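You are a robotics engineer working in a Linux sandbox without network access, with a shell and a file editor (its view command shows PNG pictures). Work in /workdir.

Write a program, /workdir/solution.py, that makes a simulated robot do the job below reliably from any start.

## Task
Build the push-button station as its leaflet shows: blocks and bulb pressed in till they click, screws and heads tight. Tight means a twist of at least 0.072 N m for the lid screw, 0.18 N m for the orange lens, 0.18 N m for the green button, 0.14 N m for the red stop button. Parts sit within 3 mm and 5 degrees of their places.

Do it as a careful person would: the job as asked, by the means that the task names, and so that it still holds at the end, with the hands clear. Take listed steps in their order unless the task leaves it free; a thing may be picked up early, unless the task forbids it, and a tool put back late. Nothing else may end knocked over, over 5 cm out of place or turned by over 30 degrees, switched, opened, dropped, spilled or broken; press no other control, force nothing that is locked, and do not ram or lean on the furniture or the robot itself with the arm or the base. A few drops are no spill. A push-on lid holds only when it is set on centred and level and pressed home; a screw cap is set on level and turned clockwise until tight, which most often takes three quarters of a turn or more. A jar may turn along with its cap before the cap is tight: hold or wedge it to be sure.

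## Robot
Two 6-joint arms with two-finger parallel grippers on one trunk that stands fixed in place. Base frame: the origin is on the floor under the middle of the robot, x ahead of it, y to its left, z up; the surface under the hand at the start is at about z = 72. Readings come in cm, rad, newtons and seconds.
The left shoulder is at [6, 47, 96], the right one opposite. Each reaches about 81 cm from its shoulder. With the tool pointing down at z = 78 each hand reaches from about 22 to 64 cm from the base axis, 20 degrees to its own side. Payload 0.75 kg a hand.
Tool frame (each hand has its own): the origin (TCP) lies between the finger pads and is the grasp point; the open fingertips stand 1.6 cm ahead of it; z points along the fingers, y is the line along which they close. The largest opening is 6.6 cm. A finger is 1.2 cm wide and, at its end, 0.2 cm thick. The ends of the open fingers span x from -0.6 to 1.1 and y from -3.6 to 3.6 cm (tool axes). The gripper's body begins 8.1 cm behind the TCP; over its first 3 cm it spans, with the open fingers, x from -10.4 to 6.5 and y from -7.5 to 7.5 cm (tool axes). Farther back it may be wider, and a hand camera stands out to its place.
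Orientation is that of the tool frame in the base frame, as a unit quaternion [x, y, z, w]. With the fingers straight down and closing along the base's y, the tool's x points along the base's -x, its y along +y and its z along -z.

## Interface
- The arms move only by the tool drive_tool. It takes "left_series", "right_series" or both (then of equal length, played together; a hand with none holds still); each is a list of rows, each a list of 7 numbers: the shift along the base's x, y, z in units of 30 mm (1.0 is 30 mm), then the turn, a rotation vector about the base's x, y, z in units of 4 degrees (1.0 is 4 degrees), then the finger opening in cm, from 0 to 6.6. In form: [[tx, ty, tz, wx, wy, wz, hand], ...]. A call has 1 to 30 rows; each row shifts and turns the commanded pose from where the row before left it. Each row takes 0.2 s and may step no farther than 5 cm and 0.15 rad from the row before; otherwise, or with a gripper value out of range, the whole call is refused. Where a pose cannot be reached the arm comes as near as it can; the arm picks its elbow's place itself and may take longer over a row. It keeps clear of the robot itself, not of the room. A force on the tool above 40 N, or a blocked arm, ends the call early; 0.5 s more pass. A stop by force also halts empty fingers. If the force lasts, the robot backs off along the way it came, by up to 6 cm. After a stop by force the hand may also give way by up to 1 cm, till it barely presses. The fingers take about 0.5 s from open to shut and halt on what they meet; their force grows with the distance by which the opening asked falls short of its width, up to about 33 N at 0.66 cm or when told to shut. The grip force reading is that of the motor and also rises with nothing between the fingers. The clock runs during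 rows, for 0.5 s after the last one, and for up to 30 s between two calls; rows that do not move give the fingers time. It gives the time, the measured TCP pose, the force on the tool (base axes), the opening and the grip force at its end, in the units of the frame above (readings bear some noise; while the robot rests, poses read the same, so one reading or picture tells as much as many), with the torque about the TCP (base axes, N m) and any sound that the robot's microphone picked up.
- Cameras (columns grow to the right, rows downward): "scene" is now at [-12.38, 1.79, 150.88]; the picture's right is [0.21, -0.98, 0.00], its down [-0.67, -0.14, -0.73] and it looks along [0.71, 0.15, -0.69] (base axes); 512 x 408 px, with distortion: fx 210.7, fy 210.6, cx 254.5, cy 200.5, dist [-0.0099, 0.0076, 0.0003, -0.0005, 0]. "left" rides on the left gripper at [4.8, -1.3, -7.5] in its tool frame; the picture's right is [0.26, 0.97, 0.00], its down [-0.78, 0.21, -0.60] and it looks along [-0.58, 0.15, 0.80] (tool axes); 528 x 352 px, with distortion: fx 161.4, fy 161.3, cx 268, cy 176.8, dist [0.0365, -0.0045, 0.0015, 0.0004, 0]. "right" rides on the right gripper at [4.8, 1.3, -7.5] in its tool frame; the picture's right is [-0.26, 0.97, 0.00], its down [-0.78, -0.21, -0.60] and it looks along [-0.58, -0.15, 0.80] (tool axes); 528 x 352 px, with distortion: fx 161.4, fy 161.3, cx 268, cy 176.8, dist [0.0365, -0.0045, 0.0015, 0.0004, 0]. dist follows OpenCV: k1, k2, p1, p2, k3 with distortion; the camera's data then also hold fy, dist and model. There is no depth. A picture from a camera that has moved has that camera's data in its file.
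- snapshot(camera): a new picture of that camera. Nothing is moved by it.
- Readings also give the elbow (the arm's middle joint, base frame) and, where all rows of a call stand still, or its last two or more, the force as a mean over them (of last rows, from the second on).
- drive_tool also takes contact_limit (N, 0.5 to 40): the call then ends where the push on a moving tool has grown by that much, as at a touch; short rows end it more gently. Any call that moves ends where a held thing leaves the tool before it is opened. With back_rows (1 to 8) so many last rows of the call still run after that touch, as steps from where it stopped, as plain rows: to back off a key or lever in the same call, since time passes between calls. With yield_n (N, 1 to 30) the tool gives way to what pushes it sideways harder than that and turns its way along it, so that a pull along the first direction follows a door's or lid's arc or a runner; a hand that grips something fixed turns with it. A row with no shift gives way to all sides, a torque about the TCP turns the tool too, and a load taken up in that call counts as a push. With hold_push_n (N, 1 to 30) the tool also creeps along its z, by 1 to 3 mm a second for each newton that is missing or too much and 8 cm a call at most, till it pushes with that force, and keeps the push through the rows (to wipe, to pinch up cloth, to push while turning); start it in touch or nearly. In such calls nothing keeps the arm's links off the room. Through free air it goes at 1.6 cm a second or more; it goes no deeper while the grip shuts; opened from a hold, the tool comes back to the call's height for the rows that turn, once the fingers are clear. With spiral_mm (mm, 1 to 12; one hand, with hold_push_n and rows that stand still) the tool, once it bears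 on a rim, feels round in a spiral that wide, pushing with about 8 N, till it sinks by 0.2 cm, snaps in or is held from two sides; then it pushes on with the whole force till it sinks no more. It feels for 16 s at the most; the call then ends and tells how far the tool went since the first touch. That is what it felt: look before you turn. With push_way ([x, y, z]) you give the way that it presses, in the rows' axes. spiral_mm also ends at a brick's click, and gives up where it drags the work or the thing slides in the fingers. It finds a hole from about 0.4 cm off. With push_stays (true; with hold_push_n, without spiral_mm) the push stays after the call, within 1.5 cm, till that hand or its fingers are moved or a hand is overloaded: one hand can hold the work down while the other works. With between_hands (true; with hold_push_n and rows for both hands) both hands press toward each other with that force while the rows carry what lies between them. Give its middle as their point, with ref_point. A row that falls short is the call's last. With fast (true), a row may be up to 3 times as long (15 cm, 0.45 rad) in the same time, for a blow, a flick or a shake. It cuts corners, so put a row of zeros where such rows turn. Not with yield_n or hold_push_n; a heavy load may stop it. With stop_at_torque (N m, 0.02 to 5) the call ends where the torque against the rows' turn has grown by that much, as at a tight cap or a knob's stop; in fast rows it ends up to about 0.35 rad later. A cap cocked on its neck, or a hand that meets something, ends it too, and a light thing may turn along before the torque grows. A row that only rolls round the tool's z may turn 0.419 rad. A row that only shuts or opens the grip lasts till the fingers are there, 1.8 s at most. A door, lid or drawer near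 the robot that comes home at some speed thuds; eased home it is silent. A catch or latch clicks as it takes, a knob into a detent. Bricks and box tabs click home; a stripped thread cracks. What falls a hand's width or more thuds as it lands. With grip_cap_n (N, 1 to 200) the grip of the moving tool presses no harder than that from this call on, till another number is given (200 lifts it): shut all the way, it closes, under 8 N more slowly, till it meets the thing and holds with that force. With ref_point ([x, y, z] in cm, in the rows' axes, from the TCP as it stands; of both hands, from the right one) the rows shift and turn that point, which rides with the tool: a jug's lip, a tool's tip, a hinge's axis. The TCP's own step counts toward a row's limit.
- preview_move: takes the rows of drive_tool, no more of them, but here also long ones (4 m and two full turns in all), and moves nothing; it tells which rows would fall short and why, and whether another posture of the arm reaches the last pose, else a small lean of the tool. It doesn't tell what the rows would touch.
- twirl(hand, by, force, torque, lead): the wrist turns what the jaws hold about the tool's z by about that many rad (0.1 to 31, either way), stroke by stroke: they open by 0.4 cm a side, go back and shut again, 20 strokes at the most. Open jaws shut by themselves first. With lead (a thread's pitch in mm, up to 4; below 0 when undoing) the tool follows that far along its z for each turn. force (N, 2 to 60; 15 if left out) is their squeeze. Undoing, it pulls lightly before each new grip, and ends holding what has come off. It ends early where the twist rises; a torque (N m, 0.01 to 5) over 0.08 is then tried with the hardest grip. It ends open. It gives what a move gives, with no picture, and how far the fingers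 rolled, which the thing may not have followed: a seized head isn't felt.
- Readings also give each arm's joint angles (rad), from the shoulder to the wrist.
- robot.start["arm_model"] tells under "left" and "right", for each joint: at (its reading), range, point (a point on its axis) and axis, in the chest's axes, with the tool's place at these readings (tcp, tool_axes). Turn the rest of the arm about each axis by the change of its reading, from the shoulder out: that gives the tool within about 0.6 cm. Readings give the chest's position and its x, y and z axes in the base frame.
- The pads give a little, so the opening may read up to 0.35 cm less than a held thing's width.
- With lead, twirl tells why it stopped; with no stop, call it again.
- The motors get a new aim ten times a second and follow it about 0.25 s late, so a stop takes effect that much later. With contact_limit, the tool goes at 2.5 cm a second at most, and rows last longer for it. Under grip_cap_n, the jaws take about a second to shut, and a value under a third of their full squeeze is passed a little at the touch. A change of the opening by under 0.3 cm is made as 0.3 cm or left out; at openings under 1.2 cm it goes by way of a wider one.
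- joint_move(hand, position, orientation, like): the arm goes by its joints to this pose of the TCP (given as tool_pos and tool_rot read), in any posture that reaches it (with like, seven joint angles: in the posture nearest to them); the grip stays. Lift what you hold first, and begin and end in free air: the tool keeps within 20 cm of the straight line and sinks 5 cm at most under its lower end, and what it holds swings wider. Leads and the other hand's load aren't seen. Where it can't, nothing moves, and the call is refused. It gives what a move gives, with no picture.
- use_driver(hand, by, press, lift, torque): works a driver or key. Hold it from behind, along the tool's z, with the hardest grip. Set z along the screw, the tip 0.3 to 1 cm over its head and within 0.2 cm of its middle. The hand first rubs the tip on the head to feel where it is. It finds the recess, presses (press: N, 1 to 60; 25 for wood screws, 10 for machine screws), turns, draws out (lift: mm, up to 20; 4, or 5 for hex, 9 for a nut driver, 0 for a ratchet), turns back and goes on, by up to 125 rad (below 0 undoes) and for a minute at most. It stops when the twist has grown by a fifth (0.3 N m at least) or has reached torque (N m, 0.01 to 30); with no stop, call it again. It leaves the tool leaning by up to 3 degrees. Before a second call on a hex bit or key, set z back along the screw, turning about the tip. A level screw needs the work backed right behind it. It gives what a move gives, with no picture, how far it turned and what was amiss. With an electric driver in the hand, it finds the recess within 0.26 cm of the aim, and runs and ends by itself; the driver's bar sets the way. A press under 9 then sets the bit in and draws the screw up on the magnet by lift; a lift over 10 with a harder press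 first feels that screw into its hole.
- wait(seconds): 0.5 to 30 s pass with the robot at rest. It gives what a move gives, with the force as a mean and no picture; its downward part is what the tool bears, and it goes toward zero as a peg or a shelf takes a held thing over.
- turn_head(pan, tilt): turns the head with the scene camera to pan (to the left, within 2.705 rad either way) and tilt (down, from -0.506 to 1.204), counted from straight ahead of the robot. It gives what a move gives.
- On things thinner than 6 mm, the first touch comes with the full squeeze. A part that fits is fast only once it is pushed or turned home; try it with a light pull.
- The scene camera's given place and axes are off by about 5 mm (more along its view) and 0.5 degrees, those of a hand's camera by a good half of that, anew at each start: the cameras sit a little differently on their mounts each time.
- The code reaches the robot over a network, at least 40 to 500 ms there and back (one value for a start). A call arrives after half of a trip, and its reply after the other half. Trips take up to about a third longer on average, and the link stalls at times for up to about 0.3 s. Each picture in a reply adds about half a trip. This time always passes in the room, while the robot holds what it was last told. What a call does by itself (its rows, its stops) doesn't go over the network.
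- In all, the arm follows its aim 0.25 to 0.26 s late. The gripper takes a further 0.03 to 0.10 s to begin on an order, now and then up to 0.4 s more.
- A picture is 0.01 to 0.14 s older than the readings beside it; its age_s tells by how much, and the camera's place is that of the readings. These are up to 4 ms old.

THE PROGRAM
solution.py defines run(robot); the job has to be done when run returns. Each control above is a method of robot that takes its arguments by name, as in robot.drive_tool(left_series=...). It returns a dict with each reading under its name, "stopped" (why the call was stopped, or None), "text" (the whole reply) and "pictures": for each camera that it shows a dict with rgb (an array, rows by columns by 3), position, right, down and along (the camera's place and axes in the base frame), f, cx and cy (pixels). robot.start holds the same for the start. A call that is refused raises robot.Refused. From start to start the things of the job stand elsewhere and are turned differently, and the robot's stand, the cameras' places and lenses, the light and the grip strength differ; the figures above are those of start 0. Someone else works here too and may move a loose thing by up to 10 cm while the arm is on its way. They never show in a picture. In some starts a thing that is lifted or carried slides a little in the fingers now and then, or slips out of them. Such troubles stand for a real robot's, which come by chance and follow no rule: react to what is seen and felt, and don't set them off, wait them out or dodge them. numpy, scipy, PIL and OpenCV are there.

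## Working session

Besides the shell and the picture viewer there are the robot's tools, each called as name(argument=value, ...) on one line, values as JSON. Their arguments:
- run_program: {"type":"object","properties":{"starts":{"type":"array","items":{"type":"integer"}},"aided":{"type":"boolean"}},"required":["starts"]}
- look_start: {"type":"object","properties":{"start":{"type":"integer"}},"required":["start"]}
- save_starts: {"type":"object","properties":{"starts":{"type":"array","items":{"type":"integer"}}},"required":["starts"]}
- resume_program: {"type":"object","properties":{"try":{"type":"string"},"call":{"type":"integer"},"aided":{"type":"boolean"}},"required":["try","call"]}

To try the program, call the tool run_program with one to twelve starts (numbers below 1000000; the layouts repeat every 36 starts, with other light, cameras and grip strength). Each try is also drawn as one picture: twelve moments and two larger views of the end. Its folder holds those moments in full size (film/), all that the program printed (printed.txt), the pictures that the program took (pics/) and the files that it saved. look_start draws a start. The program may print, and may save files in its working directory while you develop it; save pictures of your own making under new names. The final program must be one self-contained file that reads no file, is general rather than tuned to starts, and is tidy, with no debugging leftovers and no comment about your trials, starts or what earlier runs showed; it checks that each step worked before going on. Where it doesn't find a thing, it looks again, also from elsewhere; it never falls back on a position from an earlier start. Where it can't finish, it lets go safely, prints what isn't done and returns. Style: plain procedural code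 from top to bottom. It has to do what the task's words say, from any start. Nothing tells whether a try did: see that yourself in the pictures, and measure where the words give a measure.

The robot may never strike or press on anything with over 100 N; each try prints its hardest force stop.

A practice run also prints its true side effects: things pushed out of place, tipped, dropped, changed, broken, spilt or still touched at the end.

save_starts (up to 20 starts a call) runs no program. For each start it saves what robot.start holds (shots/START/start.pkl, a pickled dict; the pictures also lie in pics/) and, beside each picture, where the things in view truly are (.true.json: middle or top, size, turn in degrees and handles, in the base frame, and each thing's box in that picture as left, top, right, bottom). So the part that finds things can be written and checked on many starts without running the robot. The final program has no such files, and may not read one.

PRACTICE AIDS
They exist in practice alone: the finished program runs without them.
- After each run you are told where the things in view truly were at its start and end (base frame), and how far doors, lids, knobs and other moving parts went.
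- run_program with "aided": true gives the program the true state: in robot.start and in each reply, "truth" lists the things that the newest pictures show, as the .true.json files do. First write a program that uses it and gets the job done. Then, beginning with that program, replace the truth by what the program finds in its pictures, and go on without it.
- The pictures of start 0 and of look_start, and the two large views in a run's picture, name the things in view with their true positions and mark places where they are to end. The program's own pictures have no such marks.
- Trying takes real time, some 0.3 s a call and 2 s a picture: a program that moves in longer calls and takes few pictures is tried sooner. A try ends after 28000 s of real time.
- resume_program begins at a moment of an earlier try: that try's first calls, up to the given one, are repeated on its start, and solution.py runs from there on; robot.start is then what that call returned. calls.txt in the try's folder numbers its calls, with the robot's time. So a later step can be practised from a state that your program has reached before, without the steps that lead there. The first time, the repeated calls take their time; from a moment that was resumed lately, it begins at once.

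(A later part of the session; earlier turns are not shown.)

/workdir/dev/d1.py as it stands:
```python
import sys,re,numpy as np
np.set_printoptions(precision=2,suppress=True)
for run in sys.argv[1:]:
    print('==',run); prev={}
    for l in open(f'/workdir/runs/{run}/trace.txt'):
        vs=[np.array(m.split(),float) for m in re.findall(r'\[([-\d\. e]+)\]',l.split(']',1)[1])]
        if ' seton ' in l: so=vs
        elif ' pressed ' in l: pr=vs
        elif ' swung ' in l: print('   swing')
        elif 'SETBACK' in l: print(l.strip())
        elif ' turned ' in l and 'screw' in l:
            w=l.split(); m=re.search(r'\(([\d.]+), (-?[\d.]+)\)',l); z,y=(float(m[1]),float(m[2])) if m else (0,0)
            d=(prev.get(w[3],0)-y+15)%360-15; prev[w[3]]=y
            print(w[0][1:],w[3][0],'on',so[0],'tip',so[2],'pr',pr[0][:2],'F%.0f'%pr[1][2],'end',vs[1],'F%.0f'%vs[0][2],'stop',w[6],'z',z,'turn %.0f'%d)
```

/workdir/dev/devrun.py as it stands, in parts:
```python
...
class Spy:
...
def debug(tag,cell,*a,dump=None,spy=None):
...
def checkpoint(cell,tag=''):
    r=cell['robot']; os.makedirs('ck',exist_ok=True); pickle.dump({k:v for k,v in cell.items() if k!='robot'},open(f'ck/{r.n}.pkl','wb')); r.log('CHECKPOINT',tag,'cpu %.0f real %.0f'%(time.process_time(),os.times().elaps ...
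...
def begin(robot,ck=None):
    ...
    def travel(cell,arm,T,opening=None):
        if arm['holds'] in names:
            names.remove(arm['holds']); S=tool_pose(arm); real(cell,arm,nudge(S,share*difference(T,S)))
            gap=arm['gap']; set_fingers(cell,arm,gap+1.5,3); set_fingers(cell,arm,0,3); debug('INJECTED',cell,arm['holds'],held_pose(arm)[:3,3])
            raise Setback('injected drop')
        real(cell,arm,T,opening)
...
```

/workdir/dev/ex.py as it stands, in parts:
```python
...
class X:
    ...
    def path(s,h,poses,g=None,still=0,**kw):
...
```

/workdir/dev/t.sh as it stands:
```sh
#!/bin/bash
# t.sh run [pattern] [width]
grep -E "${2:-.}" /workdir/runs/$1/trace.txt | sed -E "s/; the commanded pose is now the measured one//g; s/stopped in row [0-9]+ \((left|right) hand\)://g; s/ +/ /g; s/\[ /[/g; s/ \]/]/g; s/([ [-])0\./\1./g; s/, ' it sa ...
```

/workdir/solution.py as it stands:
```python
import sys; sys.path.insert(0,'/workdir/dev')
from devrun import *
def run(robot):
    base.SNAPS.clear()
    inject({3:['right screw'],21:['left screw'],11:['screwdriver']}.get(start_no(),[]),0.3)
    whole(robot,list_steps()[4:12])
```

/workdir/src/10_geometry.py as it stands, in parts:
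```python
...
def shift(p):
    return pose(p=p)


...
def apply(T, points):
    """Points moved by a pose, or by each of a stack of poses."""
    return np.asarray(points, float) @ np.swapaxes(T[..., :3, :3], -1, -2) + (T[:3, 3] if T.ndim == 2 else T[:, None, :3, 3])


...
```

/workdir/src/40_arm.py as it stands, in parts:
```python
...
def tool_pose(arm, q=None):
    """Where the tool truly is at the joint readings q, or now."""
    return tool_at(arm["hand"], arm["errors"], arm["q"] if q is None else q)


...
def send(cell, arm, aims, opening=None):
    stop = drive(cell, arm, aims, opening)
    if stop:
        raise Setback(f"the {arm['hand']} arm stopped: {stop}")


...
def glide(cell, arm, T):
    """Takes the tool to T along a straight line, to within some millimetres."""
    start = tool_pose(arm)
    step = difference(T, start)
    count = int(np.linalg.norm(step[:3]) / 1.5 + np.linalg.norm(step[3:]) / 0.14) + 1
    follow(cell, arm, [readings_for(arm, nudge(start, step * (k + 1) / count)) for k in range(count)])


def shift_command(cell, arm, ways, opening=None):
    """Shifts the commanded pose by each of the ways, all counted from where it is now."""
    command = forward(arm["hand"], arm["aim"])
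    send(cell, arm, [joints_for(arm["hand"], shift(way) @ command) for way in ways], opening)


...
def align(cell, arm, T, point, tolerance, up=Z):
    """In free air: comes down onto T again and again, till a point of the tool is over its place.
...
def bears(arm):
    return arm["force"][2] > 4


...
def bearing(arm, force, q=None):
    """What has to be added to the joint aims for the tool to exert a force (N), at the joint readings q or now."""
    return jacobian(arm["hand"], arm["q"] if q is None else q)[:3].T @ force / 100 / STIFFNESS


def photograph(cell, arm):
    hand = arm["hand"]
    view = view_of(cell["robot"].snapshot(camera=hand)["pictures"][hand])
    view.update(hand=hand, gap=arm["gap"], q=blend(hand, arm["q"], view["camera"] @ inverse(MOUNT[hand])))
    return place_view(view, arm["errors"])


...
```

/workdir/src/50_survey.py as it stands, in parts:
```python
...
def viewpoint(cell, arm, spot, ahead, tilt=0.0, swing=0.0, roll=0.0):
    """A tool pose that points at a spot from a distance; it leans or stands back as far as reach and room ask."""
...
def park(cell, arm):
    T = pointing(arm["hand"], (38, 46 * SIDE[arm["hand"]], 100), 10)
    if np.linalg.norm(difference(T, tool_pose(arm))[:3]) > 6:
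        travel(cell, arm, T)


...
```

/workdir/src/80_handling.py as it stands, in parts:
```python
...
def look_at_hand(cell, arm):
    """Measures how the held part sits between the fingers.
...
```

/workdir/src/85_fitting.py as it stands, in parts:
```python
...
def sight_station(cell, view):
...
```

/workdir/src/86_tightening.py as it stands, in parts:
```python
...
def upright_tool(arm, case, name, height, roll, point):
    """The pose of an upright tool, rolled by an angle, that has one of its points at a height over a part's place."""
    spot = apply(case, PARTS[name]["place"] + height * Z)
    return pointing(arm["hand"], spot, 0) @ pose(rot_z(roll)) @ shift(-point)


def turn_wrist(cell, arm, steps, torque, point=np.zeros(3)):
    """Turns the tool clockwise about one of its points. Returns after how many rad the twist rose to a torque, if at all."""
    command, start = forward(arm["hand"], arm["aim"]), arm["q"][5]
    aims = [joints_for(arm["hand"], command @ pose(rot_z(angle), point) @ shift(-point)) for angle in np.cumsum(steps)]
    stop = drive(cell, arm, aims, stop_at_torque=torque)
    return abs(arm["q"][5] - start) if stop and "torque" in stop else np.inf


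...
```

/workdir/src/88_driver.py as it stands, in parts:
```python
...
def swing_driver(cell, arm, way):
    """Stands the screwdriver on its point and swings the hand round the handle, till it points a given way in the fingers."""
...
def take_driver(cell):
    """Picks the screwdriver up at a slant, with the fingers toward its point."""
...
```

run_program(starts=[12,9,3,11,21,31], aided=true)

```text
start 12: the program ran to its end; ended at 2615 s after 1339 calls; force stops 0; side effects: none; picture: runs/036_start12/film.png
truly, at the start (base frame, cm): station lid middle [43.8, -5.0, 74.8], turned -90.0 degrees; white legend plate middle [60.6, 25.0, 73.3], turned -90.0 degrees; black legend plate middle [39.8, 21.6, 73.3], turned -86.0 degrees; red legend plate middle [60.6, 36.4, 72.4], turned -11.0 degrees; white lamp block middle [44.5, 8.2, 73.8], turned 46.0 degrees; green switch block middle [70.2, 22.1, 73.3], turned 20.0 degrees; red switch block middle [67.0, 26.2, 73.8], turned -6.0 degrees; pilot bulb middle [38.2, 12.9, 73.5], turned -26.0 degrees; lid screw middle [52.3, -21.8, 74.9], turned -90.0 degrees; orange lens middle [37.6, -36.1, 74.2], turned 63.0 degrees; green button middle [36.4, -23.6, 73.8], turned -60.0 degrees; red stop button middle [35.0, -15.8, 74.3], turned -27.0 degrees; button kit board middle [51.3, -5.0, 73.6], turned -90.0 degrees; station case middle [55.3, -5.0, 74.8], turned -90.0 degrees; red screwdriver middle [60.3, -29.5, 74.4], turned 90.0 degrees
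truly, at the end (base frame, cm): station lid middle [42.6, -16.5, 78.3], turned -90.0 degrees; white legend plate middle [60.6, 24.7, 73.3], turned -90.0 degrees; black legend plate middle [39.8, 21.2, 73.3], turned -86.0 degrees; red legend plate middle [60.6, 36.4, 72.4], turned -11.0 degrees; white lamp block middle [52.9, 13.7, 74.5], turned -148.0 degrees; green switch block middle [70.2, 22.1, 73.2], turned 20.0 degrees; red switch block middle [66.9, 25.9, 73.8], turned -9.0 degrees; pilot bulb middle [38.1, 12.7, 73.5], turned 113.0 degrees; lid screw middle [42.7, -24.2, 77.7], turned -120.0 degrees; orange lens middle [37.7, -36.4, 74.2], turned 63.0 degrees; green button middle [47.9, -48.9, 72.9], turned -92.0 degrees; red stop button middle [54.3, -31.9, 74.3], turned -58.0 degrees; red screwdriver middle [60.0, -29.9, 74.4], turned 90.0 degrees; station case middle [42.7, -16.4, 74.8], turned -90.0 degrees

start 9: the program ran to its end; ended at 1777 s after 1004 calls; force stops 0; side effects: none; picture: runs/036_start9/film.png
truly, at the start (base frame, cm): station lid middle [33.4, 1.3, 74.8], turned -85.0 degrees; white legend plate middle [45.5, 43.1, 73.1], turned -166.0 degrees; black legend plate middle [27.8, 28.2, 73.3], turned -12.0 degrees; red legend plate middle [42.6, 35.5, 73.3], turned -90.0 degrees; white lamp block middle [34.1, 15.8, 73.8], turned -73.0 degrees; green switch block middle [59.8, 34.4, 73.3], turned 0.0 degrees; red switch block middle [56.5, 14.6, 73.8], turned 4.0 degrees; pilot bulb middle [26.5, 1.7, 73.5], turned 20.0 degrees; lid screw middle [42.3, -11.8, 74.9], turned -90.0 degrees; lid screw middle [42.3, -16.2, 74.9], turned -90.0 degrees; orange lens middle [25.9, -9.7, 74.2], turned 83.0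 degrees; green button middle [26.4, -19.1, 73.8], turned -26.0 degrees; red stop button middle [33.8, -12.0, 74.3], turned -90.0 degrees; station case middle [45.3, 5.0, 74.8], turned -90.0 degrees; button kit board middle [41.3, 5.0, 73.6], turned -90.0 degrees; red screwdriver middle [50.3, -19.5, 74.4], turned 90.0 degrees
truly, at the end (base frame, cm): station lid middle [33.4, -9.4, 78.3], turned -89.0 degrees; white legend plate middle [45.5, 43.2, 73.1], turned -167.0 degrees; black legend plate middle [27.8, 28.2, 73.3], turned -12.0 degrees; red legend plate middle [42.6, 35.5, 73.3], turned -90.0 degrees; white lamp block middle [43.8, 25.0, 74.5], turned 59.0 degrees; green switch block middle [59.9, 34.4, 73.3], turned 0.0 degrees; red switch block middle [56.5, 14.6, 73.8], turned 1.0 degrees; pilot bulb middle [43.0, -22.8, 73.5], turned 120.0 degrees; lid screw middle [33.5, -17.2, 77.7], turned -104.0 degrees; lid screw middle [33.2, -1.6, 77.7], turned -87.0 degrees; orange lens middle [37.9, -39.0, 73.3], turned 97.0 degrees; green button middle [35.0, -27.9, 73.8], turned 0.0 degrees; red stop button middle [41.2, -28.1, 74.3], turned -106.0 degrees; red screwdriver middle [50.4, -19.7, 74.4], turned 90.0 degrees

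start 3: the program ran to its end; ended at 1408 s after 789 calls; force stops 0; side effects: none; picture: runs/036_start3/film.png
truly, at the start (base frame, cm): station lid middle [34.1, 10.1, 74.8], turned -64.0 degrees; white legend plate middle [48.9, 44.6, 72.4], turned -4.0 degrees; black legend plate middle [47.6, 29.0, 73.3], turned -90.0 degrees; red legend plate middle [47.6, 35.5, 73.3], turned -90.0 degrees; white lamp block middle [36.2, 24.6, 73.8], turned -65.0 degrees; green switch block middle [58.8, 10.0, 73.8], turned 33.0 degrees; red switch block middle [59.8, 16.6, 73.8], turned 81.0 degrees; pilot bulb middle [46.4, 19.4, 73.5], turned 88.0 degrees; lid screw middle [47.3, -11.8, 74.9], turned -90.0 degrees; lid screw middle [47.3, -16.2, 74.9], turned -90.0 degrees; orange lens middle [33.1, -20.5, 74.2], turned -170.0 degrees; green button middle [29.1, -6.8, 73.5], turned -95.0 degrees; red stop button middle [30.5, -14.3, 74.3], turned 127.0 degrees; button kit board middle [46.3, 5.0, 73.6], turned -90.0 degrees; station case middle [50.3, 5.0, 74.8], turned -90.0 degrees; red screwdriver middle [55.3, -19.5, 74.4], turned 90.0 degrees
truly, at the end (base frame, cm): station lid middle [37.6, -12.6, 78.3], turned -89.0 degrees; white legend plate middle [48.9, 44.6, 72.4], turned -4.0 degrees; black legend plate middle [47.5, 28.4, 73.3], turned -90.0 degrees; red legend plate middle [47.5, 34.9, 73.3], turned -90.0 degrees; white lamp block middle [36.1, 24.0, 73.8], turned -81.0 degrees; green switch block middle [36.0, 32.3, 74.8], turned -15.0 degrees; red switch block middle [41.0, 27.2, 74.8], turned 0.0 degrees; lid screw middle [44.8, -12.4, 73.2], turned 169.0 degrees; lid screw middle [37.7, -20.4, 78.0], turned -74.0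 degrees; orange lens middle [47.1, -29.6, 74.2], turned 176.0 degrees; green button middle [42.8, -29.6, 73.8], turned -67.0 degrees; red stop button middle [42.8, -39.0, 73.4], turned 83.0 degrees; red screwdriver middle [55.3, -20.1, 74.4], turned 90.0 degrees; station case middle [37.7, -12.6, 74.8], turned -89.0 degrees
FAILED fit the left screw

start 11: the program ran to its end; ended at 1777 s after 953 calls; force stops 0; side effects: none; picture: runs/036_start11/film.png
truly, at the start (base frame, cm): station lid middle [38.8, 0.0, 74.8], turned -90.0 degrees; white legend plate middle [57.6, 38.2, 73.2], turned -149.0 degrees; black legend plate middle [31.8, 9.6, 73.3], turned -118.0 degrees; red legend plate middle [51.2, 40.4, 72.4], turned 27.0 degrees; white lamp block middle [37.2, 34.4, 73.8], turned 18.0 degrees; green switch block middle [66.0, 26.4, 72.9], turned -108.0 degrees; red switch block middle [59.0, 15.1, 73.8], turned 11.0 degrees; pilot bulb middle [41.4, 36.0, 73.5], turned -40.0 degrees; lid screw middle [47.3, -16.8, 74.9], turned -90.0 degrees; lid screw middle [47.3, -21.2, 74.9], turned -90.0 degrees; orange lens middle [46.4, -38.7, 73.8], turned -58.0 degrees; green button middle [32.9, -21.3, 73.8], turned -34.0 degrees; red stop button middle [30.1, 1.4, 74.3], turned -56.0 degrees; button kit board middle [46.3, 0.0, 73.6], turned -90.0 degrees; station case middle [50.3, 0.0, 74.8], turned -90.0 degrees
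truly, at the end (base frame, cm): station lid middle [37.6, -12.5, 78.3], turned -89.0 degrees; white legend plate middle [57.6, 38.2, 73.2], turned -149.0 degrees; black legend plate middle [49.2, 30.6, 73.3], turned -104.0 degrees; red legend plate middle [51.2, 40.4, 72.4], turned 27.0 degrees; white lamp block middle [37.1, 34.0, 73.8], turned 20.0 degrees; green switch block middle [66.0, 26.4, 72.9], turned -108.0 degrees; red switch block middle [59.0, 14.8, 73.8], turned 11.0 degrees; pilot bulb middle [41.2, 35.7, 73.5], turned -41.0 degrees; lid screw middle [37.7, -20.3, 78.0], turned 158.0 degrees; orange lens middle [46.5, -38.8, 73.8], turned -60.0 degrees; green button middle [45.3, -32.1, 73.8], turned -62.0 degrees; red stop button middle [44.0, 24.6, 74.3], turned -12.0 degrees; red screwdriver middle [55.8, -25.1, 74.1], turned 86.0 degrees; station case middle [37.7, -12.5, 74.8], turned -90.0 degrees
FAILED tighten the screws

start 21: the program ran to its end; ended at 1491 s after 794 calls; force stops 0; side effects: none; picture: runs/036_start21/film.png
truly, at the start (base frame, cm): station lid middle [32.5, -0.8, 74.8], turned -78.0 degrees; white legend plate middle [50.9, 35.9, 72.4], turned -30.0 degrees; black legend plate middle [31.1, 14.4, 73.3], turned 77.0 degrees; red legend plate middle [42.4, 31.7, 73.3], turned 100.0 degrees; white lamp block middle [44.2, 10.7, 73.8], turned 150.0 degrees; green switch block middle [58.9, 13.6, 73.5], turned 0.0 degrees; red switch block middle [56.6, 7.6, 73.8], turned -17.0 degrees; pilot bulb middle [33.3, 26.3, 73.5], turned -12.0 degrees; lid screw middle [42.3, -21.8, 74.9], turned -90.0 degrees; lid screw middle [42.3, -26.2, 74.9], turned -90.0 degrees; orange lens middle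 [24.9, -33.6, 74.2], turned 111.0 degrees; green button middle [24.1, -23.3, 73.5], turned -161.0 degrees; red stop button middle [32.6, -18.7, 74.3], turned 48.0 degrees; station case middle [45.3, -5.0, 74.8], turned -90.0 degrees; button kit board middle [41.3, -5.0, 73.6], turned -90.0 degrees; red screwdriver middle [50.3, -29.5, 74.4], turned 90.0 degrees
truly, at the end (base frame, cm): station lid middle [33.6, -8.7, 78.6], turned -91.0 degrees; white legend plate middle [50.9, 35.9, 72.4], turned -30.0 degrees; black legend plate middle [31.0, 14.4, 73.3], turned 77.0 degrees; red legend plate middle [42.3, 31.7, 73.3], turned 100.0 degrees; white lamp block middle [44.2, 10.6, 73.8], turned 157.0 degrees; green switch block middle [58.9, 13.6, 73.4], turned 0.0 degrees; red switch block middle [56.5, 7.5, 73.8], turned -21.0 degrees; lid screw middle [33.5, -16.5, 78.0], turned -73.0 degrees; orange lens middle [24.9, -33.6, 74.2], turned 111.0 degrees; green button middle [24.0, -23.4, 73.5], turned -163.0 degrees; red stop button middle [39.4, -33.8, 74.3], turned 19.0 degrees; red screwdriver middle [50.3, -29.5, 74.4], turned 90.0 degrees
FAILED fit the left screw

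start 31: the program ran to its end; ended at 3155 s after 1783 calls; force stops 0; side effects: none; picture: runs/036_start31/film.png
truly, at the start (base frame, cm): station lid middle [29.1, -0.3, 74.8], turned -82.0 degrees; white legend plate middle [42.3, 33.8, 73.0], turned 140.0 degrees; black legend plate middle [42.6, 19.0, 73.3], turned -90.0 degrees; red legend plate middle [42.6, 25.5, 73.3], turned -90.0 degrees; white lamp block middle [28.8, 18.3, 73.8], turned 8.0 degrees; green switch block middle [58.7, 24.1, 73.6], turned 9.0 degrees; red switch block middle [55.5, -16.6, 73.8], turned 113.0 degrees; pilot bulb middle [38.7, 11.1, 73.5], turned -32.0 degrees; lid screw middle [42.3, -21.8, 74.9], turned -90.0 degrees; lid screw middle [42.3, -26.2, 74.9], turned -90.0 degrees; orange lens middle [26.6, -28.0, 74.2], turned -22.0 degrees; green button middle [26.1, -34.8, 73.8], turned 169.0 degrees; red stop button middle [25.9, -22.5, 74.3], turned -75.0 degrees; station case middle [45.3, -5.0, 74.8], turned -90.0 degrees; button kit board middle [41.3, -5.0, 73.6], turned -90.0 degrees; red screwdriver middle [50.3, -29.5, 74.4], turned 90.0 degrees
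truly, at the end (base frame, cm): station lid middle [33.4, -9.6, 78.3], turned -90.0 degrees; white legend plate middle [42.1, 34.0, 72.5], turned 137.0 degrees; black legend plate middle [42.6, 19.0, 73.3], turned -90.0 degrees; red legend plate middle [42.6, 25.5, 73.3], turned -90.0 degrees; white lamp block middle [28.8, 18.3, 73.8], turned 9.0 degrees; green switch block middle [58.9, 24.1, 73.5], turned 5.0 degrees; red switch block middle [55.8, -16.6, 73.8], turned 147.0 degrees; pilot bulb middle [38.7, 11.1, 73.5], turned -32.0 degrees; orange lens middle [26.6, -28.0, 74.2], turned -22.0 degrees; green button middle [26.1, -34.8, 73.8], turned 169.0 degrees; red stop button middle [39.4, -33.5, 74.3], turned -106.0 degrees; red screwdriver middle [52.9, -23.2, 73.7], turned 96.0 degrees
FAILED tighten the screws
```

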